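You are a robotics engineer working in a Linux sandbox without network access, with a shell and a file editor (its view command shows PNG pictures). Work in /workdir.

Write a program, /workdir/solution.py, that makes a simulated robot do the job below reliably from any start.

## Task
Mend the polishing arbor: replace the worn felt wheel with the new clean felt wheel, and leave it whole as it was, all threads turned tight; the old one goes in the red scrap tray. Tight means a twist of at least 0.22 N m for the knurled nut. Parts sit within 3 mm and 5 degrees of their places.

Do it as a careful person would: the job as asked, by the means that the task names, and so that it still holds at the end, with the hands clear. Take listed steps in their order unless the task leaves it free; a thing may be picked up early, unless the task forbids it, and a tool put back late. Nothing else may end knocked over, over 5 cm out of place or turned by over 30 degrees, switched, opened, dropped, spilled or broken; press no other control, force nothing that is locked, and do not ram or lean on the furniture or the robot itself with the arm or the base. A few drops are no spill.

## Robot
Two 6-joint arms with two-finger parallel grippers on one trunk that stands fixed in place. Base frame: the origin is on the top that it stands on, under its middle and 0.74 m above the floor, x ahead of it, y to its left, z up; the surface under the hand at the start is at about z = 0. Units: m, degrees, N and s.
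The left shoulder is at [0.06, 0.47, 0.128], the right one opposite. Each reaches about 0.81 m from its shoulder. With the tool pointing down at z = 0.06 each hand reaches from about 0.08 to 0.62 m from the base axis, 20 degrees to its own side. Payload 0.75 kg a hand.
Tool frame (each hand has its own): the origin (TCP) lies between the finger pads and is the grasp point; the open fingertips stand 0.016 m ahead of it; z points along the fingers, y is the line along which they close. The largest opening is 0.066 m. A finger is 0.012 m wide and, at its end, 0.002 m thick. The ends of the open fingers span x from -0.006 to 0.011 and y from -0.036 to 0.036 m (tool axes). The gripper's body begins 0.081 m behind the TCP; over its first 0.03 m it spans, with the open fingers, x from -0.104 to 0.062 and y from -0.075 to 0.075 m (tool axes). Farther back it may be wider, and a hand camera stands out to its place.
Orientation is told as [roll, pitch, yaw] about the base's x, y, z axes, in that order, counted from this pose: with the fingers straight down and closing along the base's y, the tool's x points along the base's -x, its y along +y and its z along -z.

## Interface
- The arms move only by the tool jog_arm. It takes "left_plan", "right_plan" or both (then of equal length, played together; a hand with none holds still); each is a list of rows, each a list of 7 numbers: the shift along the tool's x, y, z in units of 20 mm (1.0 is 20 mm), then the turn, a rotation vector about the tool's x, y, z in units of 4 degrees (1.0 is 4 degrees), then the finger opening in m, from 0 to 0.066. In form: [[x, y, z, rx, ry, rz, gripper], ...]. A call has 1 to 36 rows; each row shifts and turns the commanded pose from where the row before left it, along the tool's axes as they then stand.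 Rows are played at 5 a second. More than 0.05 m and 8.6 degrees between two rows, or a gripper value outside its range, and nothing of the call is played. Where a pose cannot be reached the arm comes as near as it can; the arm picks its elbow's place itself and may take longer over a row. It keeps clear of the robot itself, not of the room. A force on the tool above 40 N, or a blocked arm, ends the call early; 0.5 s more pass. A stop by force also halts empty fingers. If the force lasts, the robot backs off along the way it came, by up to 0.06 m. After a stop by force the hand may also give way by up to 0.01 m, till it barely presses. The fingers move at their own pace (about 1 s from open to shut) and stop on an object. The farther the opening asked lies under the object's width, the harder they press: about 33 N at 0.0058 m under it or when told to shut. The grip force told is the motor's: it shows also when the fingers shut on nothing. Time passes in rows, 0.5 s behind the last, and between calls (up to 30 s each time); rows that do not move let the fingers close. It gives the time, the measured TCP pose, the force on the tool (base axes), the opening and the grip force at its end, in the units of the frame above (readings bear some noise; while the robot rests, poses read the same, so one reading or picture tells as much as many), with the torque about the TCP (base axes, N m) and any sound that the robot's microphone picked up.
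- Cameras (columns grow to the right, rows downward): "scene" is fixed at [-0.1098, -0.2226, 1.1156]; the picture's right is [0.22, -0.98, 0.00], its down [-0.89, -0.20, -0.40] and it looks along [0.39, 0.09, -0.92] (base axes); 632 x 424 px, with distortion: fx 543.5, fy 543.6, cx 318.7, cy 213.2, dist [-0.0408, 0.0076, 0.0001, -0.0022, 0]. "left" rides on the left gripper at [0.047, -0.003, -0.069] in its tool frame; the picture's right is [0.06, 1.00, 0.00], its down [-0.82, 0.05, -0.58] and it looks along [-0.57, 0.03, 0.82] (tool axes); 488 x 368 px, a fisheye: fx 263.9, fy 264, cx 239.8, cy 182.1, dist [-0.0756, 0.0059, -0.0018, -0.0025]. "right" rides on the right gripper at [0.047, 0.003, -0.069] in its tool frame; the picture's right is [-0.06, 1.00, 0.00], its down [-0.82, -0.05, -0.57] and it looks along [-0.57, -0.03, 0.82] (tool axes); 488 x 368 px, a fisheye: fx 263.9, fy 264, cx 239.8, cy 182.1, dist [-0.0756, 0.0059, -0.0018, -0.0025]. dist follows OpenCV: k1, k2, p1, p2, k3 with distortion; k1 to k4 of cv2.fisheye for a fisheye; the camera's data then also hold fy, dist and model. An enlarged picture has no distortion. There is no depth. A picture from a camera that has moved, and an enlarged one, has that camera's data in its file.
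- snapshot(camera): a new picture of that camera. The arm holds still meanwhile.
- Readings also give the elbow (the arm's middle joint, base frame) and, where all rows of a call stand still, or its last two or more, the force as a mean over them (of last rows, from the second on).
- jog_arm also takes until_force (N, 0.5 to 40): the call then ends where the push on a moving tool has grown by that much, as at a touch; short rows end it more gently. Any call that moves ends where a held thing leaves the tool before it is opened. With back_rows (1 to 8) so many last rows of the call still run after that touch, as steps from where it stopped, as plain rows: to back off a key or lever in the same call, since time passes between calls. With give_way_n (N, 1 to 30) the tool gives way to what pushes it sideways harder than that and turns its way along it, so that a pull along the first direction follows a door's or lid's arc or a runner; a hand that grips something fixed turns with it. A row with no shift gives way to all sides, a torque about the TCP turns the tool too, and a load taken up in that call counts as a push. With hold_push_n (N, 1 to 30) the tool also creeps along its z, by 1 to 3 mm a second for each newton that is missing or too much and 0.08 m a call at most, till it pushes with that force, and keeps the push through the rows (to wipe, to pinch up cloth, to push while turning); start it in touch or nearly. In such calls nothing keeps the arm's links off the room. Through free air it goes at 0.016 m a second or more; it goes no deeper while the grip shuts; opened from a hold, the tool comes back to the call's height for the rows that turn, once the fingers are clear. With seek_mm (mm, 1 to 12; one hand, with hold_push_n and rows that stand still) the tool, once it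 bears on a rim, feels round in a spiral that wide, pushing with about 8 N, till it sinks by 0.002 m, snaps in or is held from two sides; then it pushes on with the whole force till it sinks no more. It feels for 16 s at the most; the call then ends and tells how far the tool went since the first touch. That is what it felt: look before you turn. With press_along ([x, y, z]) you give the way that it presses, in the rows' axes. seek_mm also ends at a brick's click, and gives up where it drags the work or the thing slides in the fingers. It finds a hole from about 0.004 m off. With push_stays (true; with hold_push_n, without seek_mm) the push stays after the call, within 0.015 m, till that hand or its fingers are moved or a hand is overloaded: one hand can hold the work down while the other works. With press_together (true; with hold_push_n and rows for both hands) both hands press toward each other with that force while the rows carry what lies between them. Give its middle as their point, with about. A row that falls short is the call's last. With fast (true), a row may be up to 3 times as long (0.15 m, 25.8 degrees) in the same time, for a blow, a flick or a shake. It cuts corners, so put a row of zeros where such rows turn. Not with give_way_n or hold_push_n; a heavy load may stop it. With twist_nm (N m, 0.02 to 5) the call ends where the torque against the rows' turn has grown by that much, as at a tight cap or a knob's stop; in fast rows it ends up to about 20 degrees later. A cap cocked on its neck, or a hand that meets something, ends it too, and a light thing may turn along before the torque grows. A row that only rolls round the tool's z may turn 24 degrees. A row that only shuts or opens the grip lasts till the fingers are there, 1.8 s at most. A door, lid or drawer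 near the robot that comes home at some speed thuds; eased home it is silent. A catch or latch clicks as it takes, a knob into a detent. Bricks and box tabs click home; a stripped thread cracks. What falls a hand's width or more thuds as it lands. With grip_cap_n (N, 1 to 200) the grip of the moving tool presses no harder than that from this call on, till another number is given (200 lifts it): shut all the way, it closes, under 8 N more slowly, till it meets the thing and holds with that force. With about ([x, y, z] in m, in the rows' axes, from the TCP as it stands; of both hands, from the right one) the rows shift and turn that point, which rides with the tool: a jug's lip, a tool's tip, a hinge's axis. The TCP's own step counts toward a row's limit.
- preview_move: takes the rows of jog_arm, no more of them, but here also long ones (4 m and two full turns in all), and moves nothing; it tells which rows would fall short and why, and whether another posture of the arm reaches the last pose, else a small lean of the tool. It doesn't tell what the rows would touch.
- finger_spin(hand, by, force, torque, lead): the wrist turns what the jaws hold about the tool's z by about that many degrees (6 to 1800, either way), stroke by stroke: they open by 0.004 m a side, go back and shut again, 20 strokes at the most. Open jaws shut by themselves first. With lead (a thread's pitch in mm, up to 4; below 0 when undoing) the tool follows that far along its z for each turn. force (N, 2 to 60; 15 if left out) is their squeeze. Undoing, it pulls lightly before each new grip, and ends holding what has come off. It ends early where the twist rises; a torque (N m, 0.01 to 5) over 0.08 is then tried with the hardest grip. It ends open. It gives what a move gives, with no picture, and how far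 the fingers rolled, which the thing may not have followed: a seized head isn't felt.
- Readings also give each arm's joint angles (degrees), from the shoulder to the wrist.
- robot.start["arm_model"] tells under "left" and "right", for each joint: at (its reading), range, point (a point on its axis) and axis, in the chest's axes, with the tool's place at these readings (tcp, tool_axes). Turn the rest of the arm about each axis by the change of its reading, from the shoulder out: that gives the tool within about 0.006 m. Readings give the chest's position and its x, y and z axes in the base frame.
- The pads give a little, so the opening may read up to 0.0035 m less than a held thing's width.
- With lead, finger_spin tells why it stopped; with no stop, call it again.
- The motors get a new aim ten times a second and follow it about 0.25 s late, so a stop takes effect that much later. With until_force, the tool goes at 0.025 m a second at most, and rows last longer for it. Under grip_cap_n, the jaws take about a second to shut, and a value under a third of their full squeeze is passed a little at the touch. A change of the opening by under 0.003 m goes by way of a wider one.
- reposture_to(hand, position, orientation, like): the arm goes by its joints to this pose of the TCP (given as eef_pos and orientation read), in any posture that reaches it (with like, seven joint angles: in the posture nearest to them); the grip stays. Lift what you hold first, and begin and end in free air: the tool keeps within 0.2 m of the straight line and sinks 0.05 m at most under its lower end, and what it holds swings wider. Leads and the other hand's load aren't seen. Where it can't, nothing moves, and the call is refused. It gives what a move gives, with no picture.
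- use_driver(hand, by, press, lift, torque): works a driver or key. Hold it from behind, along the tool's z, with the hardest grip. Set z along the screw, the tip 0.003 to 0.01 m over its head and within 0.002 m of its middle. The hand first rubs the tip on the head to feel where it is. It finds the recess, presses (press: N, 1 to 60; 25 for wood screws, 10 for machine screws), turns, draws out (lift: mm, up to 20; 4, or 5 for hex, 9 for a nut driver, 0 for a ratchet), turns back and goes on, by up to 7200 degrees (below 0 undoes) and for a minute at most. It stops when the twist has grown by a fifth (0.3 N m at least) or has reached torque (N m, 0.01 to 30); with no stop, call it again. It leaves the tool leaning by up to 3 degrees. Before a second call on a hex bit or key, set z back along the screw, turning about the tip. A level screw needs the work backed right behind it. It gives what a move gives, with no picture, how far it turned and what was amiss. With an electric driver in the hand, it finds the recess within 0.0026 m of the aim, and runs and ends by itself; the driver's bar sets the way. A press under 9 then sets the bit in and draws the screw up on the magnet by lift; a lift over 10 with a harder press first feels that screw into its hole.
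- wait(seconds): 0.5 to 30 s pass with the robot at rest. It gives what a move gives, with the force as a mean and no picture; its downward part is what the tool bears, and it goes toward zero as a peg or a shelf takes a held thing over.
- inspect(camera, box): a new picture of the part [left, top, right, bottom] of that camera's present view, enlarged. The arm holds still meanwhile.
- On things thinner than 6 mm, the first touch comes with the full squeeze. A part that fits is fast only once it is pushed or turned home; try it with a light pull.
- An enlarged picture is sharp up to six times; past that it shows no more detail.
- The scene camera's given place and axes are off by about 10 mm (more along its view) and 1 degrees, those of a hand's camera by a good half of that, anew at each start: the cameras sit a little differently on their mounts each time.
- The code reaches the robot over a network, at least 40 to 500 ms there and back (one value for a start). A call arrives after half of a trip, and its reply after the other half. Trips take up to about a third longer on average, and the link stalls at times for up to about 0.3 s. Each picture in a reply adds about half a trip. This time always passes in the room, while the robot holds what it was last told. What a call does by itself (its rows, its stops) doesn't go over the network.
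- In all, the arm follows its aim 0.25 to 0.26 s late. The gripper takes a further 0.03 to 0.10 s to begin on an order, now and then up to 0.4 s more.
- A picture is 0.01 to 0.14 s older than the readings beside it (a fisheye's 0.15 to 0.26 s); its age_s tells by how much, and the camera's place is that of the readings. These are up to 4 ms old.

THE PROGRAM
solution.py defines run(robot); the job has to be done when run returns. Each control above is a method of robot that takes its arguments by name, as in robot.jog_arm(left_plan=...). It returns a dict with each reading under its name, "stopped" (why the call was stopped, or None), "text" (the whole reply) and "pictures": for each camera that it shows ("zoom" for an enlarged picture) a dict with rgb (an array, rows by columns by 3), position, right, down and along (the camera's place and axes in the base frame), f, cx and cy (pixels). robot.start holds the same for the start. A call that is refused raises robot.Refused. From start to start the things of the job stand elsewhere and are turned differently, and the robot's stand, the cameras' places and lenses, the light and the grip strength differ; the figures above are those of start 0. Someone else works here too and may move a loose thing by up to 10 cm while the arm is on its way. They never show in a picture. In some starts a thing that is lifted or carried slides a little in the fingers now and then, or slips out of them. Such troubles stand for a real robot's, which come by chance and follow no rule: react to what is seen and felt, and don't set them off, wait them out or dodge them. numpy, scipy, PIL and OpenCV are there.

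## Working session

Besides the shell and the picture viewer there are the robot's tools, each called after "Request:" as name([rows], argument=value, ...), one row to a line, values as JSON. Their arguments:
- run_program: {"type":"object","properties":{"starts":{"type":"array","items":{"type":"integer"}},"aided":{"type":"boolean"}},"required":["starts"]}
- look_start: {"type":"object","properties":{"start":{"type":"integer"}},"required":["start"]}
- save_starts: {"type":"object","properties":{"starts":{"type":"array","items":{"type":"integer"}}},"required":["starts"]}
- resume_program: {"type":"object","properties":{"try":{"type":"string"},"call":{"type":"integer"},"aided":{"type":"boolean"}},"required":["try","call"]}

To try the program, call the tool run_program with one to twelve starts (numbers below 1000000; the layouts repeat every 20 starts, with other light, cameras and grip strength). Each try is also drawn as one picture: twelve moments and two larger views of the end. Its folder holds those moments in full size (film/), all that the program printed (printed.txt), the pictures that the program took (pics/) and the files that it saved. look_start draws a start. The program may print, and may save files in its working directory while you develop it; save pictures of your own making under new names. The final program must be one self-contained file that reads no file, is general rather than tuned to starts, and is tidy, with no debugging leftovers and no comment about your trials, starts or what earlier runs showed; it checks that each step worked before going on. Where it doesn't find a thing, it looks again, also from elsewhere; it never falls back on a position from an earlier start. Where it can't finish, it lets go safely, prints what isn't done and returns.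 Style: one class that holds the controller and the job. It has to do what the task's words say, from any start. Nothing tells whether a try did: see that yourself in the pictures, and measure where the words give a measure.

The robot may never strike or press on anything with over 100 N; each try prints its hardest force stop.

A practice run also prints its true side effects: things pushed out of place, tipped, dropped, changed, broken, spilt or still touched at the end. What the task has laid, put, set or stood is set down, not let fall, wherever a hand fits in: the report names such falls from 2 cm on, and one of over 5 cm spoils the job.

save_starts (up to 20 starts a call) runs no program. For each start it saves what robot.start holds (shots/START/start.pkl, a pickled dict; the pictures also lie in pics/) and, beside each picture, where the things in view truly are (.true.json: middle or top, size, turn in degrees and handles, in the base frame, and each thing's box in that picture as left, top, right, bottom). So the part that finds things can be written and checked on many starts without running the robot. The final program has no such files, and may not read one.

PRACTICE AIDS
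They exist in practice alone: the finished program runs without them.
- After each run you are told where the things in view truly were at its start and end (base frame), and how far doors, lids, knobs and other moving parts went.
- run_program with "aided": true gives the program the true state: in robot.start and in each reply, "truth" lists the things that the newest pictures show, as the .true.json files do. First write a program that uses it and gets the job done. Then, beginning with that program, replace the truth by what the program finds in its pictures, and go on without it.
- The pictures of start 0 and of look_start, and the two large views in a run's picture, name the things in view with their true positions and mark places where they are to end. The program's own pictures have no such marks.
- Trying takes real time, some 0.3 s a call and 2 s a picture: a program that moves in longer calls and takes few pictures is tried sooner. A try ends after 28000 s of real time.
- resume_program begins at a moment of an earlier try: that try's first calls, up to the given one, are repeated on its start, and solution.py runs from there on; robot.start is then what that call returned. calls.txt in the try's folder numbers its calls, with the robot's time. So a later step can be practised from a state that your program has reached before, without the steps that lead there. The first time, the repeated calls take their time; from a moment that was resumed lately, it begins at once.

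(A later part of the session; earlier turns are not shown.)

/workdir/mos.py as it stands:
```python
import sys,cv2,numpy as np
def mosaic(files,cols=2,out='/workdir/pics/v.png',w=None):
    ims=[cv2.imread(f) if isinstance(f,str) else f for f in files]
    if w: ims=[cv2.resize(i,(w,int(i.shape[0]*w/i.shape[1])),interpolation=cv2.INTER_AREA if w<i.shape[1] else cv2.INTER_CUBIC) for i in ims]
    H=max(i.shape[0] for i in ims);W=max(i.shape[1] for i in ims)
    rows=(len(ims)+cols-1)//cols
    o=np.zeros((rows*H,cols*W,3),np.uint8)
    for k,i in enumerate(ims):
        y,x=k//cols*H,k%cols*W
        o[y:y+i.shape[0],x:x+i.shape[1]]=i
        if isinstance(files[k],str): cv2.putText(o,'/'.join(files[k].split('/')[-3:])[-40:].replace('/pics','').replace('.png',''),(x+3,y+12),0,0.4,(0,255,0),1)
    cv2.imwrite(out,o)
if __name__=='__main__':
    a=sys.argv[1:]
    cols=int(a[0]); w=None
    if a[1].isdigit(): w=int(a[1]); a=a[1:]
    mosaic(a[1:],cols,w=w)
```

Request:
run_program(starts=[710010,710011,710012,710013,710014,710015,710016,710017,710018,710019,710020,710021])

```text
start 710010: the program ran to its end; ended at 521 s after 359 calls; force stops 0; side effects: none; picture: runs/088_start710010/film.png
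truly, at the start (base frame, m): clean felt wheel middle [0.282, 0.21, 0.022], turned 117.0 degrees; knurled nut middle [0.255, -0.03, 0.126], turned -90.0 degrees; worn felt wheel middle [0.255, -0.03, 0.095], turned -90.0 degrees; felt scrap top [0.26, -0.26, 0.004], turned -93.0 degrees; red scrap tray middle [0.26, -0.26, 0.015], turned -93.0 degrees; leaflet middle [0.555, 0.012, 0.133], turned -84.0 degrees
truly, at the end (base frame, m): clean felt wheel middle [0.255, -0.03, 0.095], turned 89.0 degrees; knurled nut middle [0.255, -0.03, 0.126], turned 149.0 degrees; worn felt wheel middle [0.261, -0.259, 0.026], turned -110.0 degrees; felt scrap top [0.26, -0.26, 0.004], turned -93.0 degrees; red scrap tray middle [0.26, -0.26, 0.015], turned -93.0 degrees
The nut is turned home with a twist of 0.61 N m.
Done: the clean wheel is on, its nut is tight, and the worn wheel is in the tray.

start 710011: the program ran to its end; ended at 669 s after 408 calls; force stops 0; side effects: none; picture: runs/088_start710011/film.png
truly, at the start (base frame, m): clean felt wheel middle [0.185, 0.279, 0.022], turned 170.0 degrees; knurled nut middle [0.205, 0.07, 0.126], turned -90.0 degrees; worn felt wheel middle [0.205, 0.07, 0.095], turned -90.0 degrees; felt scrap top [0.21, -0.16, 0.004], turned -93.0 degrees; leaflet middle [0.487, 0.118, 0.133], turned -93.0 degrees; red scrap tray middle [0.21, -0.16, 0.015], turned -93.0 degrees
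truly, at the end (base frame, m): clean felt wheel middle [0.205, 0.07, 0.095], turned 90.0 degrees; knurled nut middle [0.205, 0.07, 0.126], turned 111.0 degrees; worn felt wheel middle [0.211, -0.156, 0.026], turned -102.0 degrees; felt scrap top [0.211, -0.157, 0.004], turned -93.0 degrees; red scrap tray middle [0.211, -0.157, 0.015], turned -93.0 degrees; leaflet middle [0.487, 0.118, 0.133], turned -93.0 degrees
Setback: the nut has to be taken another way.
The nut is turned home with a twist of 0.59 N m.
Done: the clean wheel is on, its nut is tight, and the worn wheel is in the tray.

start 710012: the program ran to its end; ended at 527 s after 364 calls; force stops 0; side effects: none; picture: runs/088_start710012/film.png
truly, at the start (base frame, m): clean felt wheel middle [0.337, 0.184, 0.022], turned -48.0 degrees; knurled nut middle [0.305, 0.02, 0.126], turned -90.0 degrees; worn felt wheel middle [0.305, 0.02, 0.095], turned -90.0 degrees; felt scrap top [0.31, -0.21, 0.004], turned -93.0 degrees; red scrap tray middle [0.31, -0.21, 0.015], turned -93.0 degrees; leaflet middle [0.592, 0.074, 0.133], turned -88.0 degrees
truly, at the end (base frame, m): clean felt wheel middle [0.305, 0.02, 0.095], turned -90.0 degrees; knurled nut middle [0.305, 0.02, 0.126], turned 131.0 degrees; worn felt wheel middle [0.31, -0.205, 0.026], turned -106.0 degrees; felt scrap top [0.312, -0.208, 0.004], turned -93.0 degrees; red scrap tray middle [0.312, -0.208, 0.015], turned -93.0 degrees
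Setback: the nut slipped out of the fingers.
The nut is turned home with a twist of 0.61 N m.
Done: the clean wheel is on, its nut is tight, and the worn wheel is in the tray.

start 710013: the program ran to its end; ended at 498 s after 353 calls; force stops 0; side effects: none; picture: runs/088_start710013/film.png
truly, at the start (base frame, m): clean felt wheel middle [0.309, 0.22, 0.022], turned -146.0 degrees; knurled nut middle [0.305, 0.07, 0.126], turned -90.0 degrees; worn felt wheel middle [0.305, 0.07, 0.095], turned -90.0 degrees; felt scrap top [0.31, -0.16, 0.004], turned -93.0 degrees; red scrap tray middle [0.31, -0.16, 0.015], turned -93.0 degrees; leaflet middle [0.554, 0.171, 0.133], turned -82.0 degrees
truly, at the end (base frame, m): clean felt wheel middle [0.305, 0.07, 0.095], turned 90.0 degrees; knurled nut middle [0.305, 0.07, 0.126], turned 131.0 degrees; worn felt wheel middle [0.31, -0.155, 0.026], turned -104.0 degrees; felt scrap top [0.311, -0.158, 0.004], turned -93.0 degrees; red scrap tray middle [0.311, -0.158, 0.015], turned -93.0 degrees; leaflet middle [0.554, 0.171, 0.133], turned -82.0 degrees
The nut is turned home with a twist of 0.55 N m.
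Done: the clean wheel is on, its nut is tight, and the worn wheel is in the tray.

start 710014: the program ran to its end; ended at 497 s after 345 calls; force stops 0; side effects: none; picture: runs/088_start710014/film.png
truly, at the start (base frame, m): clean felt wheel middle [0.345, 0.169, 0.022], turned -164.0 degrees; knurled nut middle [0.305, 0.02, 0.126], turned -90.0 degrees; worn felt wheel middle [0.305, 0.02, 0.095], turned -90.0 degrees; felt scrap top [0.31, -0.21, 0.004], turned -93.0 degrees; red scrap tray middle [0.31, -0.21, 0.015], turned -93.0 degrees; leaflet middle [0.591, 0.0, 0.133], turned -94.0 degrees
truly, at the end (base frame, m): clean felt wheel middle [0.305, 0.02, 0.095], turned -91.0 degrees; knurled nut middle [0.305, 0.02, 0.126], turned 139.0 degrees; worn felt wheel middle [0.311, -0.207, 0.026], turned -106.0 degrees; felt scrap top [0.311, -0.208, 0.004], turned -93.0 degrees; red scrap tray middle [0.311, -0.208, 0.015], turned -93.0 degrees
The nut is turned home with a twist of 0.52 N m.
Done: the clean wheel is on, its nut is tight, and the worn wheel is in the tray.

start 710015: the program ran to its end; ended at 560 s after 383 calls; force stops 0; side effects: none; picture: runs/088_start710015/film.png
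truly, at the start (base frame, m): clean felt wheel middle [0.106, 0.134, 0.022], turned -170.0 degrees; knurled nut middle [0.205, -0.03, 0.126], turned -90.0 degrees; worn felt wheel middle [0.205, -0.03, 0.095], turned -90.0 degrees; felt scrap top [0.21, -0.26, 0.004], turned -93.0 degrees; leaflet middle [0.482, 0.013, 0.133], turned -99.0 degrees; red scrap tray middle [0.21, -0.26, 0.015], turned -93.0 degrees
truly, at the end (base frame, m): clean felt wheel middle [0.205, -0.03, 0.095], turned -90.0 degrees; knurled nut middle [0.205, -0.03, 0.126], turned 156.0 degrees; worn felt wheel middle [0.211, -0.261, 0.026], turned -109.0 degrees; felt scrap top [0.21, -0.26, 0.004], turned -93.0 degrees; red scrap tray middle [0.21, -0.26, 0.015], turned -93.0 degrees
The nut is turned home with a twist of 0.47 N m.
Done: the clean wheel is on, its nut is tight, and the worn wheel is in the tray.

start 710016: the program ran to its end; ended at 500 s after 365 calls; force stops 0; side effects: none; picture: runs/088_start710016/film.png
truly, at the start (base frame, m): clean felt wheel middle [0.396, 0.079, 0.022], turned 167.0 degrees; knurled nut middle [0.305, -0.03, 0.126], turned -90.0 degrees; worn felt wheel middle [0.305, -0.03, 0.095], turned -90.0 degrees; felt scrap top [0.31, -0.26, 0.004], turned -93.0 degrees; red scrap tray middle [0.31, -0.26, 0.015], turned -93.0 degrees; leaflet middle [0.595, -0.131, 0.133], turned -93.0 degrees
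truly, at the end (base frame, m): clean felt wheel middle [0.305, -0.03, 0.095], turned -91.0 degrees; knurled nut middle [0.305, -0.03, 0.126], turned 131.0 degrees; worn felt wheel middle [0.312, -0.258, 0.026], turned -111.0 degrees; felt scrap top [0.311, -0.26, 0.004], turned -93.0 degrees; red scrap tray middle [0.311, -0.26, 0.015], turned -93.0 degrees; leaflet middle [0.595, -0.131, 0.133], turned -93.0 degrees
The nut is turned home with a twist of 0.55 N m.
Done: the clean wheel is on, its nut is tight, and the worn wheel is in the tray.

start 710017: the program ran to its end; ended at 595 s after 343 calls; force stops 0; side effects: none; picture: runs/088_start710017/film.png
truly, at the start (base frame, m): clean felt wheel middle [0.174, 0.263, 0.022], turned 39.0 degrees; knurled nut middle [0.255, 0.02, 0.126], turned -90.0 degrees; worn felt wheel middle [0.255, 0.02, 0.095], turned -90.0 degrees; felt scrap top [0.26, -0.21, 0.004], turned -93.0 degrees; red scrap tray middle [0.26, -0.21, 0.015], turned -93.0 degrees; leaflet middle [0.558, -0.056, 0.133], turned -100.0 degrees
truly, at the end (base frame, m): clean felt wheel middle [0.255, 0.02, 0.095], turned -90.0 degrees; knurled nut middle [0.255, 0.02, 0.126], turned 127.0 degrees; worn felt wheel middle [0.26, -0.204, 0.026], turned -103.0 degrees; felt scrap top [0.261, -0.209, 0.004], turned -93.0 degrees; red scrap tray middle [0.261, -0.209, 0.015], turned -93.0 degrees
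The nut is turned home with a twist of 0.47 N m.
Done: the clean wheel is on, its nut is tight, and the worn wheel is in the tray.

start 710018: the program ran to its end; ended at 663 s after 369 calls; force stops 0; side effects: none; picture: runs/088_start710018/film.png
truly, at the start (base frame, m): clean felt wheel middle [0.188, 0.249, 0.022], turned 4.0 degrees; knurled nut middle [0.255, 0.02, 0.126], turned -90.0 degrees; worn felt wheel middle [0.255, 0.02, 0.095], turned -90.0 degrees; felt scrap top [0.26, -0.21, 0.004], turned -93.0 degrees; red scrap tray middle [0.26, -0.21, 0.015], turned -93.0 degrees; leaflet middle [0.539, 0.118, 0.133], turned -83.0 degrees
truly, at the end (base frame, m): clean felt wheel middle [0.255, 0.02, 0.095], turned -90.0 degrees; knurled nut middle [0.255, 0.02, 0.126], turned 151.0 degrees; worn felt wheel middle [0.262, -0.21, 0.026], turned -106.0 degrees; felt scrap top [0.261, -0.209, 0.004], turned -93.0 degrees; red scrap tray middle [0.261, -0.209, 0.015], turned -93.0 degrees; leaflet middle [0.539, 0.118, 0.133], turned -83.0 degrees
The nut is turned home with a twist of 0.56 N m.
Done: the clean wheel is on, its nut is tight, and the worn wheel is in the tray.

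start 710019: the program ran to its end; ended at 505 s after 343 calls; force stops 0; side effects: none; picture: runs/088_start710019/film.png
truly, at the start (base frame, m): clean felt wheel middle [0.161, 0.236, 0.022], turned 43.0 degrees; knurled nut middle [0.205, 0.02, 0.126], turned -90.0 degrees; worn felt wheel middle [0.205, 0.02, 0.095], turned -90.0 degrees; felt scrap top [0.21, -0.21, 0.004], turned -93.0 degrees; leaflet middle [0.458, 0.117, 0.133], turned -78.0 degrees; red scrap tray middle [0.21, -0.21, 0.015], turned -93.0 degrees
truly, at the end (base frame, m): clean felt wheel middle [0.205, 0.02, 0.095], turned 90.0 degrees; knurled nut middle [0.205, 0.02, 0.126], turned 150.0 degrees; worn felt wheel middle [0.211, -0.208, 0.026], turned -102.0 degrees; felt scrap top [0.211, -0.209, 0.004], turned -93.0 degrees; red scrap tray middle [0.211, -0.209, 0.015], turned -93.0 degrees; leaflet middle [0.458, 0.117, 0.133], turned -78.0 degrees
The nut is turned home with a twist of 0.47 N m.
Done: the clean wheel is on, its nut is tight, and the worn wheel is in the tray.

start 710020: the program ran to its end; ended at 446 s after 341 calls; force stops 0; side effects: none; picture: runs/088_start710020/film.png
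truly, at the start (base frame, m): clean felt wheel middle [0.128, 0.16, 0.022], turned -9.0 degrees; knurled nut middle [0.305, 0.12, 0.126], turned -90.0 degrees; worn felt wheel middle [0.305, 0.12, 0.095], turned -90.0 degrees; felt scrap top [0.31, -0.11, 0.004], turned -93.0 degrees; leaflet middle [0.537, 0.221, 0.133], turned -86.0 degrees; red scrap tray middle [0.31, -0.11, 0.015], turned -93.0 degrees
truly, at the end (base frame, m): clean felt wheel middle [0.305, 0.12, 0.095], turned 91.0 degrees; knurled nut middle [0.305, 0.12, 0.126], turned 140.0 degrees; worn felt wheel middle [0.314, -0.113, 0.026], turned -102.0 degrees; felt scrap top [0.31, -0.11, 0.004], turned -93.0 degrees; leaflet middle [0.537, 0.221, 0.133], turned -86.0 degrees; red scrap tray middle [0.31, -0.11, 0.015], turned -93.0 degrees
The nut is turned home with a twist of 0.47 N m.
Done: the clean wheel is on, its nut is tight, and the worn wheel is in the tray.

start 710021: the program ran to its end; ended at 476 s after 369 calls; force stops 0; side effects: none; picture: runs/088_start710021/film.png
truly, at the start (base frame, m): clean felt wheel middle [0.343, 0.282, 0.022], turned 26.0 degrees; knurled nut middle [0.255, 0.07, 0.126], turned -90.0 degrees; worn felt wheel middle [0.255, 0.07, 0.095], turned -90.0 degrees; felt scrap top [0.26, -0.16, 0.004], turned -93.0 degrees; leaflet middle [0.549, 0.107, 0.133], turned -89.0 degrees; red scrap tray middle [0.26, -0.16, 0.015], turned -93.0 degrees
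truly, at the end (base frame, m): clean felt wheel middle [0.255, 0.07, 0.095], turned -90.0 degrees; knurled nut middle [0.255, 0.07, 0.126], turned 129.0 degrees; worn felt wheel middle [0.261, -0.159, 0.026], turned -102.0 degrees; felt scrap top [0.261, -0.158, 0.004], turned -93.0 degrees; red scrap tray middle [0.261, -0.158, 0.015], turned -93.0 degrees; leaflet middle [0.549, 0.107, 0.133], turned -89.0 degrees
Setback: the clean wheel has to be taken another way.
The nut is turned home with a twist of 0.55 N m.
Done: the clean wheel is on, its nut is tight, and the worn wheel is in the tray.
```

```bash
cd /workdir && md5sum solution.py final_088.py && wc solution.py && ls | head -80
```

```text
554e236bd8d1c6eb266262843159f765  solution.py
554e236bd8d1c6eb266262843159f765  final_088.py
 1534  9202 77315 solution.py
__pycache__
dev
dev_good1
dev_good2
dev_good3
dev_good4
dev_good5
dev_good6
dev_good7
dev_good8
dev_old1
final_071.py
final_073.py
final_084.py
final_088.py
good_v1.py
mos.py
pics
runs
shots
solution.py
start0
```

Request:
run_program(starts=[710022,710023,710024,710025,710026,710027,710028,710029,710030,710036])

```text
start 710022: the program ran to its end; ended at 488 s after 372 calls; force stops 0; side effects: none; picture: runs/089_start710022/film.png
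truly, at the start (base frame, m): clean felt wheel middle [0.218, 0.199, 0.022], turned -32.0 degrees; knurled nut middle [0.305, -0.03, 0.126], turned -90.0 degrees; worn felt wheel middle [0.305, -0.03, 0.095], turned -90.0 degrees; felt scrap top [0.31, -0.26, 0.004], turned -93.0 degrees; red scrap tray middle [0.31, -0.26, 0.015], turned -93.0 degrees; leaflet middle [0.578, -0.105, 0.133], turned -83.0 degrees
truly, at the end (base frame, m): clean felt wheel middle [0.305, -0.03, 0.095], turned -91.0 degrees; knurled nut middle [0.305, -0.03, 0.126], turned 129.0 degrees; worn felt wheel middle [0.311, -0.258, 0.026], turned -109.0 degrees; felt scrap top [0.311, -0.259, 0.004], turned -93.0 degrees; red scrap tray middle [0.311, -0.259, 0.015], turned -93.0 degrees; leaflet middle [0.578, -0.105, 0.133], turned -83.0 degrees
The nut is turned home with a twist of 0.51 N m.
Done: the clean wheel is on, its nut is tight, and the worn wheel is in the tray.

start 710023: the program ran to its end; ended at 476 s after 348 calls; force stops 0; side effects: none; picture: runs/089_start710023/film.png
truly, at the start (base frame, m): clean felt wheel middle [0.392, 0.153, 0.022], turned -141.0 degrees; knurled nut middle [0.305, 0.02, 0.126], turned -90.0 degrees; worn felt wheel middle [0.305, 0.02, 0.095], turned -90.0 degrees; felt scrap top [0.31, -0.21, 0.004], turned -93.0 degrees; red scrap tray middle [0.31, -0.21, 0.015], turned -93.0 degrees; leaflet middle [0.603, -0.027, 0.133], turned -91.0 degrees
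truly, at the end (base frame, m): clean felt wheel middle [0.305, 0.02, 0.095], turned -91.0 degrees; knurled nut middle [0.305, 0.02, 0.126], turned 140.0 degrees; worn felt wheel middle [0.311, -0.208, 0.026], turned -108.0 degrees; felt scrap top [0.312, -0.208, 0.004], turned -93.0 degrees; red scrap tray middle [0.312, -0.208, 0.015], turned -93.0 degrees
The nut is turned home with a twist of 0.63 N m.
Done: the clean wheel is on, its nut is tight, and the worn wheel is in the tray.

start 710024: the program ran to its end; ended at 452 s after 348 calls; force stops 0; side effects: none; picture: runs/089_start710024/film.png
truly, at the start (base frame, m): clean felt wheel middle [0.318, 0.204, 0.022], turned -82.0 degrees; knurled nut middle [0.305, 0.02, 0.126], turned -90.0 degrees; worn felt wheel middle [0.305, 0.02, 0.095], turned -90.0 degrees; felt scrap top [0.31, -0.21, 0.004], turned -93.0 degrees; red scrap tray middle [0.31, -0.21, 0.015], turned -93.0 degrees; leaflet middle [0.567, 0.08, 0.133], turned -91.0 degrees
truly, at the end (base frame, m): clean felt wheel middle [0.305, 0.02, 0.095], turned -91.0 degrees; knurled nut middle [0.305, 0.02, 0.126], turned 143.0 degrees; worn felt wheel middle [0.315, -0.209, 0.026], turned -106.0 degrees; felt scrap top [0.311, -0.209, 0.004], turned -93.0 degrees; red scrap tray middle [0.311, -0.209, 0.015], turned -93.0 degrees; leaflet middle [0.567, 0.08, 0.133], turned -91.0 degrees
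The nut is turned home with a twist of 0.54 N m.
Done: the clean wheel is on, its nut is tight, and the worn wheel is in the tray.

start 710025: the program ran to its end; ended at 623 s after 418 calls; force stops 0; side effects: none; picture: runs/089_start710025/film.png
truly, at the start (base frame, m): clean felt wheel middle [0.23, 0.154, 0.022], turned -129.0 degrees; knurled nut middle [0.205, -0.03, 0.126], turned -90.0 degrees; worn felt wheel middle [0.205, -0.03, 0.095], turned -90.0 degrees; felt scrap top [0.21, -0.26, 0.004], turned -93.0 degrees; red scrap tray middle [0.21, -0.26, 0.015], turned -93.0 degrees; leaflet middle [0.46, 0.096, 0.133], turned -80.0 degrees
truly, at the end (base frame, m): clean felt wheel middle [0.205, -0.03, 0.095], turned -90.0 degrees; knurled nut middle [0.205, -0.03, 0.126], turned 154.0 degrees; worn felt wheel middle [0.211, -0.26, 0.026], turned -105.0 degrees; felt scrap top [0.21, -0.26, 0.004], turned -93.0 degrees; red scrap tray middle [0.21, -0.26, 0.015], turned -93.0 degrees; leaflet middle [0.46, 0.096, 0.133], turned -80.0 degrees
Setback: the nut slipped out of the fingers.
Setback: the nut does not sit square in the fingers.
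The nut is turned home with a twist of 0.48 N m.
Done: the clean wheel is on, its nut is tight, and the worn wheel is in the tray.

start 710026: the program ran to its end; ended at 569 s after 366 calls; force stops 0; side effects: none; picture: runs/089_start710026/film.png
truly, at the start (base frame, m): clean felt wheel middle [0.35, 0.181, 0.022], turned 0.0 degrees; knurled nut middle [0.255, -0.03, 0.126], turned -90.0 degrees; worn felt wheel middle [0.255, -0.03, 0.095], turned -90.0 degrees; felt scrap top [0.26, -0.26, 0.004], turned -93.0 degrees; red scrap tray middle [0.26, -0.26, 0.015], turned -93.0 degrees; leaflet middle [0.542, 0.009, 0.133], turned -98.0 degrees
truly, at the end (base frame, m): clean felt wheel middle [0.255, -0.03, 0.095], turned -91.0 degrees; knurled nut middle [0.255, -0.03, 0.126], turned 137.0 degrees; worn felt wheel middle [0.261, -0.26, 0.026], turned -110.0 degrees; felt scrap top [0.26, -0.26, 0.004], turned -93.0 degrees; red scrap tray middle [0.26, -0.26, 0.015], turned -93.0 degrees
The nut is turned home with a twist of 0.52 N m.
Done: the clean wheel is on, its nut is tight, and the worn wheel is in the tray.

start 710027: the program ran to its end; ended at 512 s after 358 calls; force stops 0; side effects: none; picture: runs/089_start710027/film.png
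truly, at the start (base frame, m): clean felt wheel middle [0.156, 0.314, 0.022], turned 44.0 degrees; knurled nut middle [0.255, 0.07, 0.126], turned -90.0 degrees; worn felt wheel middle [0.255, 0.07, 0.095], turned -90.0 degrees; felt scrap top [0.26, -0.16, 0.004], turned -93.0 degrees; leaflet middle [0.441, 0.186, 0.133], turned -94.0 degrees; red scrap tray middle [0.26, -0.16, 0.015], turned -93.0 degrees
truly, at the end (base frame, m): clean felt wheel middle [0.255, 0.07, 0.095], turned 90.0 degrees; knurled nut middle [0.255, 0.07, 0.126], turned 50.0 degrees; worn felt wheel middle [0.261, -0.156, 0.026], turned -103.0 degrees; felt scrap top [0.261, -0.159, 0.004], turned -93.0 degrees; leaflet middle [0.441, 0.186, 0.133], turned -94.0 degrees; red scrap tray middle [0.261, -0.159, 0.015], turned -93.0 degrees
Setback: the nut slipped out of the fingers.
The nut is turned home with a twist of 0.51 N m.
Done: the clean wheel is on, its nut is tight, and the worn wheel is in the tray.

start 710028: the program ran to its end; ended at 48 s after 23 calls; force stops 0; side effects: none; picture: runs/089_start710028/film.png
truly, at the start (base frame, m): clean felt wheel middle [0.356, 0.221, 0.022], turned -49.0 degrees; knurled nut middle [0.305, 0.02, 0.126], turned -90.0 degrees; worn felt wheel middle [0.305, 0.02, 0.095], turned -90.0 degrees; felt scrap top [0.31, -0.21, 0.004], turned -93.0 degrees; red scrap tray middle [0.31, -0.21, 0.015], turned -93.0 degrees; leaflet middle [0.599, 0.102, 0.133], turned -90.0 degrees
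truly, at the end (base frame, m): clean felt wheel middle [0.356, 0.221, 0.022], turned -49.0 degrees; knurled nut middle [0.305, 0.02, 0.126], turned -90.0 degrees; worn felt wheel middle [0.305, 0.02, 0.095], turned -90.0 degrees; felt scrap top [0.31, -0.21, 0.004], turned -93.0 degrees; red scrap tray middle [0.31, -0.21, 0.015], turned -93.0 degrees; leaflet middle [0.599, 0.102, 0.133], turned -90.0 degrees
Stopped: the left camera does not show its fingers. Not done: find the parts; take off the nut; put the worn wheel in the tray; mount the clean wheel; put on the nut and tighten it.

start 710029: the program ran to its end; ended at 515 s after 351 calls; force stops 0; side effects: none; picture: runs/089_start710029/film.png
truly, at the start (base frame, m): clean felt wheel middle [0.338, 0.172, 0.022], turned -17.0 degrees; knurled nut middle [0.305, 0.02, 0.126], turned -90.0 degrees; worn felt wheel middle [0.305, 0.02, 0.095], turned -90.0 degrees; felt scrap top [0.31, -0.21, 0.004], turned -93.0 degrees; red scrap tray middle [0.31, -0.21, 0.015], turned -93.0 degrees; leaflet middle [0.559, 0.044, 0.133], turned -87.0 degrees
truly, at the end (base frame, m): clean felt wheel middle [0.305, 0.02, 0.095], turned -91.0 degrees; knurled nut middle [0.305, 0.02, 0.126], turned 131.0 degrees; worn felt wheel middle [0.312, -0.208, 0.026], turned -106.0 degrees; felt scrap top [0.312, -0.208, 0.004], turned -93.0 degrees; red scrap tray middle [0.312, -0.208, 0.015], turned -93.0 degrees
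The nut is turned home with a twist of 0.47 N m.
Done: the clean wheel is on, its nut is tight, and the worn wheel is in the tray.

start 710030: the program ran to its end; ended at 599 s after 355 calls; force stops 0; side effects: none; picture: runs/089_start710030/film.png
truly, at the start (base frame, m): clean felt wheel middle [0.282, 0.21, 0.022], turned 117.0 degrees; knurled nut middle [0.255, -0.03, 0.126], turned -90.0 degrees; worn felt wheel middle [0.255, -0.03, 0.095], turned -90.0 degrees; felt scrap top [0.26, -0.26, 0.004], turned -93.0 degrees; red scrap tray middle [0.26, -0.26, 0.015], turned -93.0 degrees; leaflet middle [0.555, 0.012, 0.133], turned -84.0 degrees
truly, at the end (base frame, m): clean felt wheel middle [0.255, -0.03, 0.095], turned 89.0 degrees; knurled nut middle [0.255, -0.03, 0.126], turned 147.0 degrees; worn felt wheel middle [0.26, -0.26, 0.026], turned -109.0 degrees; felt scrap top [0.26, -0.26, 0.004], turned -93.0 degrees; red scrap tray middle [0.26, -0.26, 0.015], turned -93.0 degrees
The nut is turned home with a twist of 0.54 N m.
Done: the clean wheel is on, its nut is tight, and the worn wheel is in the tray.

start 710036: the program ran to its end; ended at 544 s after 379 calls; force stops 0; side effects: none; picture: runs/089_start710036/film.png
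truly, at the start (base frame, m): clean felt wheel middle [0.396, 0.079, 0.022], turned 167.0 degrees; knurled nut middle [0.305, -0.03, 0.126], turned -90.0 degrees; worn felt wheel middle [0.305, -0.03, 0.095], turned -90.0 degrees; felt scrap top [0.31, -0.26, 0.004], turned -93.0 degrees; red scrap tray middle [0.31, -0.26, 0.015], turned -93.0 degrees; leaflet middle [0.595, -0.131, 0.133], turned -93.0 degrees
truly, at the end (base frame, m): clean felt wheel middle [0.305, -0.03, 0.095], turned -92.0 degrees; knurled nut middle [0.305, -0.03, 0.126], turned 146.0 degrees; worn felt wheel middle [0.311, -0.258, 0.026], turned -111.0 degrees; felt scrap top [0.311, -0.259, 0.004], turned -93.0 degrees; red scrap tray middle [0.311, -0.259, 0.015], turned -93.0 degrees; leaflet middle [0.595, -0.131, 0.133], turned -93.0 degrees
The nut is turned home with a twist of 0.63 N m.
Done: the clean wheel is on, its nut is tight, and the worn wheel is in the tray.
```

```bash
cd /workdir && cat runs/089_start710028/calls.txt | cut -c1-200 && ls runs/089_start710028/pics && grep -n "does not show its fingers" -B70 -A25 solution.py
```

```text
1 3.5 s jog_arm
2 7.2 s jog_arm
3 8.5 s wait
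4 8.8 s inspect
5 11.9 s jog_arm
6 13.2 s wait
7 13.5 s inspect
8 16.4 s jog_arm
9 17.7 s wait
10 17.9 s inspect
11 22.1 s jog_arm
12 23.4 s wait
13 23.6 s inspect
14 28.6 s jog_arm
15 29.8 s wait
16 30.1 s inspect
17 33.1 s jog_arm
18 34.3 s wait
19 34.6 s inspect
20 42.0 s jog_arm
21 43.2 s wait
22 43.5 s inspect
23 47.4 s jog_arm
000_left.json
000_left.png
000_right.json
000_right.png
000_scene.json
000_scene.png
005_zoom.json
005_zoom.png
009_zoom.json
009_zoom.png
012_zoom.json
012_zoom.png
016_zoom.json
016_zoom.png
020_zoom.json
020_zoom.png
024_zoom.json
024_zoom.png
028_zoom.json
028_zoom.png
1282-        self.let_go(hand)
1283-
1284-        behind, beyond = (pose(middle * [1, 1, 0] + [x, 0, TIP + 0.028], tool_axes(np.pi))
1285-                          for x in (-0.04, 0.015))
1286-        self.move(hand, raised(behind, 0.03))
1287-        self.grip(hand, NUT_RADIUS)
1288-        self.move(hand, behind, 0.06)
1289-        self.move(hand, beyond, 0.03, free=False)
1290-        self.release(hand)
1291-
1292-    def start_nut(self, hand):
1293-        """Bring the nut to the stud and turn it until the thread holds it."""
1294-        arm, top = self.arms[hand], raised(self.places["arbor"], NUT_SEAT + THREAD)
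1295-        self.pick(hand, "nut", lambda: self.facing(hand, self.places["nut"][:3, 3]))
1296-        if self.upturned:
1297-            raise Setback("the nut is upside down")
1298-        self.approach(hand, "arbor", lambda: self.over_nut(hand, 0, top), (0.035,))
1299-        for _ in range(3):
1300-            self.roll(hand, STROKE / 2 - self.wrist_roll(hand))
1301-            goal = self.over_nut(hand, STROKE / 2, top)
1302-            self.approach(hand, "arbor", lambda: goal, (0.015,))
1303-            if (not self.check_hold(hand) or norm(arm.held[:2, 3]) > 0.003
1304-                    or tilt_of(DOWN @ arm.held[:3, :3]) > rad(2.5)):
1305-                raise Setback("the nut does not sit square in the fingers")
1306-            goal[:3, 3] += (top - goal @ arm.held)[:3, 3]
1307-            self.settle(hand, raised(goal, 0.006), 0.0004)
1308-            self.lower(hand, goal, 12)
1309-            self.note("nut", top)
1310-            self.turn_nut(hand, -1, step=rad(8), twist_nm=0.15)
1311-            self.move(hand, self.tool(hand), free=False)
1312-            if not self.lifts_off(hand):
1313-                return
1314-            self.move(hand, raised(goal, 0.015), 0.05)
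1315-        raise Setback("the thread does not take")
1316-
1317-    def tighten_nut(self, hand):
1318-        """Run the nut down to the wheel, then turn it home, feeling the twist beyond the wrist's drag."""
1319-        drags = []
1320-        for _ in range(14):
1321-            self.grip_nut(hand, STROKE / 2)
1322-            if not self.turn_nut(hand, -1, step=rad(8), twist_nm=0.15):
1323-                drags.append(self.twist(hand))
1324-                continue
1325-            self.observe(hand, "nut")
1326-            if self.rise() > 0.0025:
1327-                self.release(hand)
1328-                self.unscrew_nut(hand)
1329-                raise Setback("the nut binds before it is home")
1330-            drag, twists = np.median(drags) if len(drags) > 2 else 0.08, []
1331-            while len(twists) < 24 and max(twists, default=0) < FIRM:
1332-                self.roll(hand, rad(-1.5))
1333-                twists.append(self.twist(hand) - drag)
1334-            if max(twists) > TIGHT:
1335-                print(f"The nut is turned home with a twist of {max(twists):.2f} N m.")
1336-                self.release(hand)
1337-                return
1338-        raise Trouble("the nut does not get tight")
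1339-
1340-    # ------------------------------------------------------------ the job
1341-
1342-    def survey(self):
1343-        """Calibrate the hand cameras and find the arbor, the clean wheel and the tray."""
1344-        for hand in HANDS:
1345-            self.park(hand)
1346-        for hand in HANDS:
1347-            for place in (PARKING, *LOOKOUTS):
1348-                self.park(hand, place)
1349-                if self.calibrate(hand):
1350-                    break
1351-            else:
1352:                raise Trouble(f"the {hand} camera does not show its fingers")
1353-            self.park(hand)
1354-        for name in ("arbor", "clean wheel", "tray"):
1355-            self.search(name)
1356-        for hand in HANDS:
1357-            self.park(hand)
1358-        self.bench = self.look("scene")
1359-
1360-        # A hand knows better than the scene camera where the work is as a whole.
1361-        over = self.places["arbor"][:3, 3] + 0.15 * UP
1362-        hand, axes = self.posture("arbor", over, lambda _, axes: [pose(over, axes)])
1363-        self.approach(hand, "arbor", lambda: pose(over, axes), (0.07,))
1364-        shift = pose(-self.arms[hand].error[:3] * [1, 1, 0])
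1365-        self.arms[hand].error[:2] = 0
1366-        self.scene = self.bench.camera = shift @ self.scene
1367-        self.places = {name: shift @ T for name, T in self.places.items()}
1368-        self.places |= {name: raised(self.places["arbor"], height) for name, height in self.stack.items()}
1369-
1370-    def remove_nut(self, takers=HANDS):
1371-        """Leave the nut flat on the open bench, where one of these hands can take it from straight above."""
1372-        hand = self.nut_hand()
1373-        if "nut" in self.stack:
1374-            self.unscrew_nut(hand)
1375-            self.put_aside(hand)
1376-        for _ in range(4):
1377-            T = self.places["nut"]
```

View /workdir/runs/089_start710028/film.png

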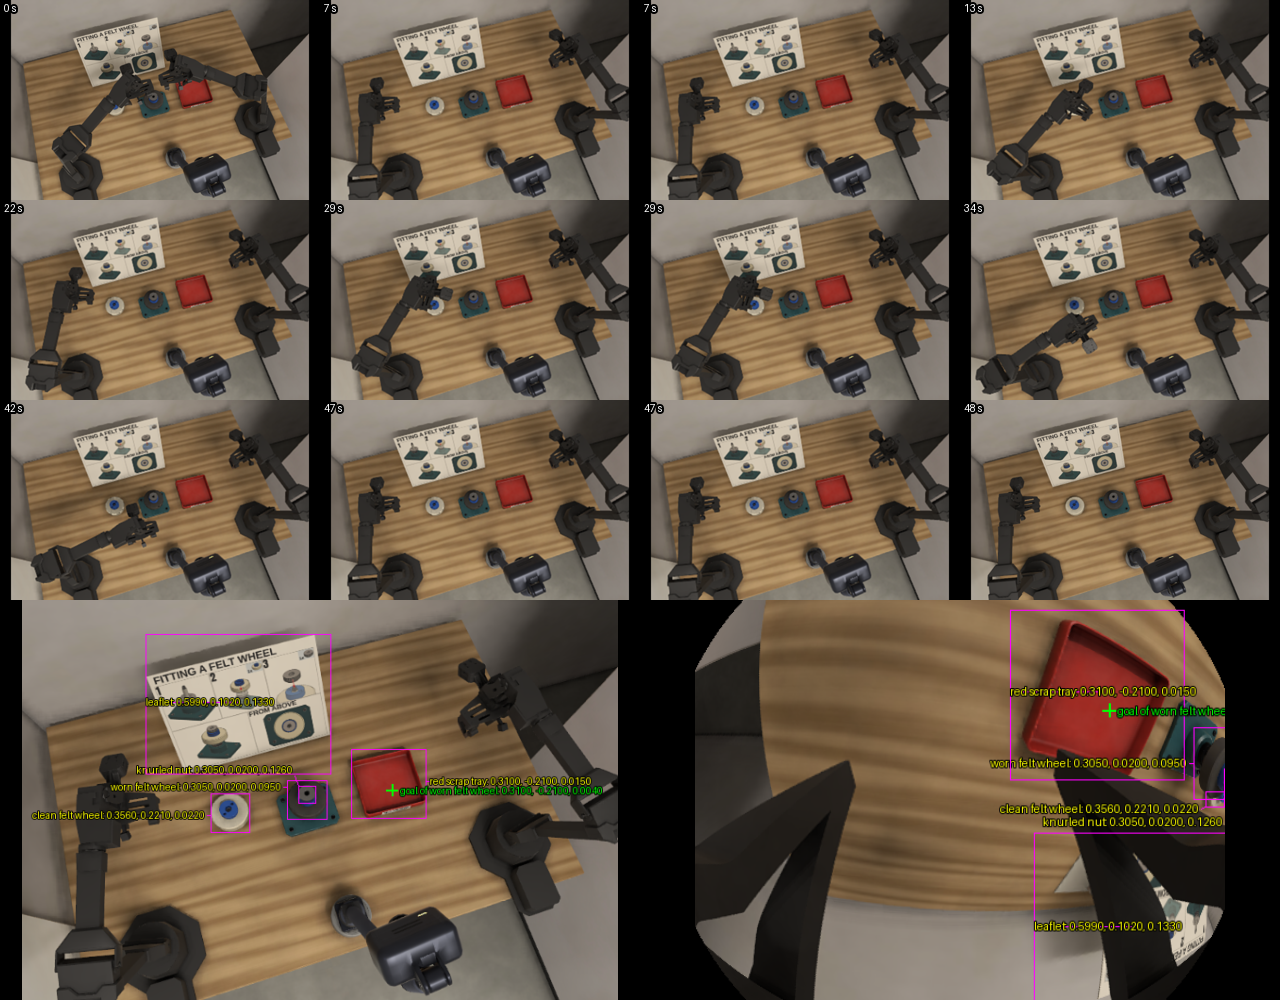

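```bash
cd /workdir && python3 mos.py 4 400 runs/089_start710028/pics/0*_zoom.png runs/089_start710028/pics/000_left.png; grep -n "def calibrate" -A75 solution.py; cat dev/off.sh; ls dev
```

```text
731:    def calibrate(self, hand):
732-        """Find how the camera really sits on the hand, from the open fingers in its picture."""
733-        around = np.vstack([*self.fingers(hand, 1.3), [0.02, 0, TIP]])
734-        view = self.look(hand, apply(self.tool(hand), around))
735-        view.hidden[:] = False
736-        arm, tool = self.arms[hand], self.tool(hand)
737-        shape = [Outline("finger", points, (-0.6, -0.6, -0.3)) for points in self.fingers(hand)]
738-        shifts = (0, 0, 0), (0.006, 0, 0), (-0.006, 0, 0), (0, 0.006, 0), (0, -0.006, 0)
739-        best = best_of(fit(view, shape, tool @ pose(shift), 30, (0.01, 0.01, 0.01)) for shift in shifts)
740-        if best.score > 0.7:
741-            arm.mount = inv(best.pose) @ view.camera
742-        return best.score > 0.7
743-
744-    def anchor(self, name, seen, known):
745-        """Correct a camera's pose so that a thing it has seen is where it is known to be."""
746-        if name in HANDS:
747-            self.arms[name].error = difference(known @ inv(seen) @ self.tool(name), self.reading(name))
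748-        else:
749-            self.scene = known @ inv(seen) @ self.scene
750-
751-    # ------------------------------------------------------------ getting about
752-
753-    def facing(self, hand, position, lean=0.0):
754-        return tool_axes(self.bearing(hand, position)[0], lean)
755-
756-    def suits(self, hand, T, margin=0.0):
757-        """Whether the hand can work at this pose and rise from it, clear of the arbor and the trunk."""
758-        ahead, aside, _ = T[:3, 2] @ yawed(self.bearing(hand, T[:3, 3])[0])
759-        if ahead > 0.51 and abs(aside) < 0.15:  # the tool would be in line with the forearm
760-            return False
761-        posts = apply(inv(T), [self.places["arbor"][:3, 3] + 0.085 * UP, 0.1 * UP, 0.2 * UP])
762-        gaps = norm(posts - np.clip(posts, *BODY), axis=1) - [0.06, 0.04, 0.04]
763-        return gaps.min() > -margin and self.stretch(hand, raised(T, 0.07)) < REACH + margin
764-
765-    def room(self, name, T):
766-        """How far the hand, open at this pose, keeps from what is around a thing."""
767-        place = self.places.get(name, T)[:3, 3]
768-        tips = apply(T, [[0.002, y, TIP] for y in (-0.038, 0.038)])
769-        # What stands behind the work may slope up from just beyond the thing.
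770-        front = np.r_[tips, apply(T, [[BODY[0][0], y, -0.081] for y in (BODY[0][1], BODY[1][1])])]
771-        foot = max(self.places["arbor"][0, 3] + 0.09, place[0] + NUT_RADIUS)
772-        gaps = list(foot + 0.7 * front[:, 2] - front[:, 0])
773-        for other in self.places.keys() - {name} if name not in self.stack else []:
774-            for part in placed(self.thing(other).shape, self.places[other]):
775-                if part.points[:, 2].max() > tips[:, 2].min() - 0.002:
776-                    hull = cv2.convexHull(part.points[:, :2].astype(np.float32))
777-                    inside, *depths = (cv2.pointPolygonTest(hull, p[:2], True) for p in (place, *tips))
778-                    gaps += [depth if other == "tray" and inside > 0 else -depth for depth in depths]
779-        return min(gaps)
780-
781-    def posture(self, name, position, poses, merit=lambda hand, axes: ROOM):
782-        """The hand for a thing, and its most upright axes at a position, so that all poses(hand, axes) suit.
783-
784-        Of these it takes the first whose merit reaches ROOM, or else the one that comes nearest.
785-        """
786-        options, hands = [], sorted(HANDS, key=lambda hand: self.bearing(hand, position)[1])
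787-        for margin in (0, 0.012):
788-            for lean, swing, hand in product(LEANS, SWINGS, hands):
789-                axes = yawed(swing) @ self.facing(hand, position, lean)
790-                if all(self.suits(hand, T, margin) for T in poses(hand, axes)):
791-                    options.append((merit(hand, axes), hand, axes))
792-                    if options[-1][0] >= ROOM:
793-                        break
794-            if options:
795-                return max(options, key=lambda option: option[0])[1:]
796-        self.search(name)  # something else may have been taken for it
797-        raise Setback(f"the {name} seemed out of reach")
798-
799-    def travel(self, hand, goal):
800-        """Go to a pose, by way of a height at which the hand and its load clear the work."""
801-        here, stations = self.tool(hand), [goal]
802-        if norm((goal - here)[:2, 3]) > 0.02 or norm(difference(goal, here)[3:]) > rad(15):
803-            stations[:0] = [raised(T, CLEAR - T[2, 3]) for T in (here, goal) if T[2, 3] < CLEAR - 0.005]
804-        for T in stations:
805-            if self.move(hand, T):
806-                self.knocks += 1
#!/bin/bash
# offline test: off.sh script.py
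mkdir -p /tmp/off; rm -f /tmp/off/*; cd /workdir/dev; cat p1_head.py p2_ctrl.py $(ls p3_job.py 2>/dev/null) dbg.py $1 > /tmp/off/t.py; cd /tmp/off; python3 t.py
X1.pkl
ba.pkl
ba.py
col.py
dbg.py
e1.py
e10.py
e11.py
e12.py
e13.py
e14.py
e15.py
e16.py
e2.py
e20.py
e21.py
e21c.py
e3.py
e4.py
e40.py
e5.py
e6.py
e7.py
e8.py
e9.py
ed.py
final.sh
flip.py
flipcases.pkl
he.py
lib0.py
mk.sh
mountstat.py
nutcases.pkl
off.sh
p1_head.py
p2_ctrl.py
p3_job.py
t1.py
t2.py
t20.py
t21.py
t30.py
t31.py
t32.pkl
t32.py
t33.pkl
t33.py
t34.py
t35.py
t36.py
t37.py
t38.py
t39.py
t40.py
t41.py
t42.py
t43.py
t44.py
t45.py
t46.py
t47.py
t48.py
t50.py
t51.py
t52.py
t80.py
t81.py
t82.py
t83.py
t84.py
t85.py
vis0.py
```

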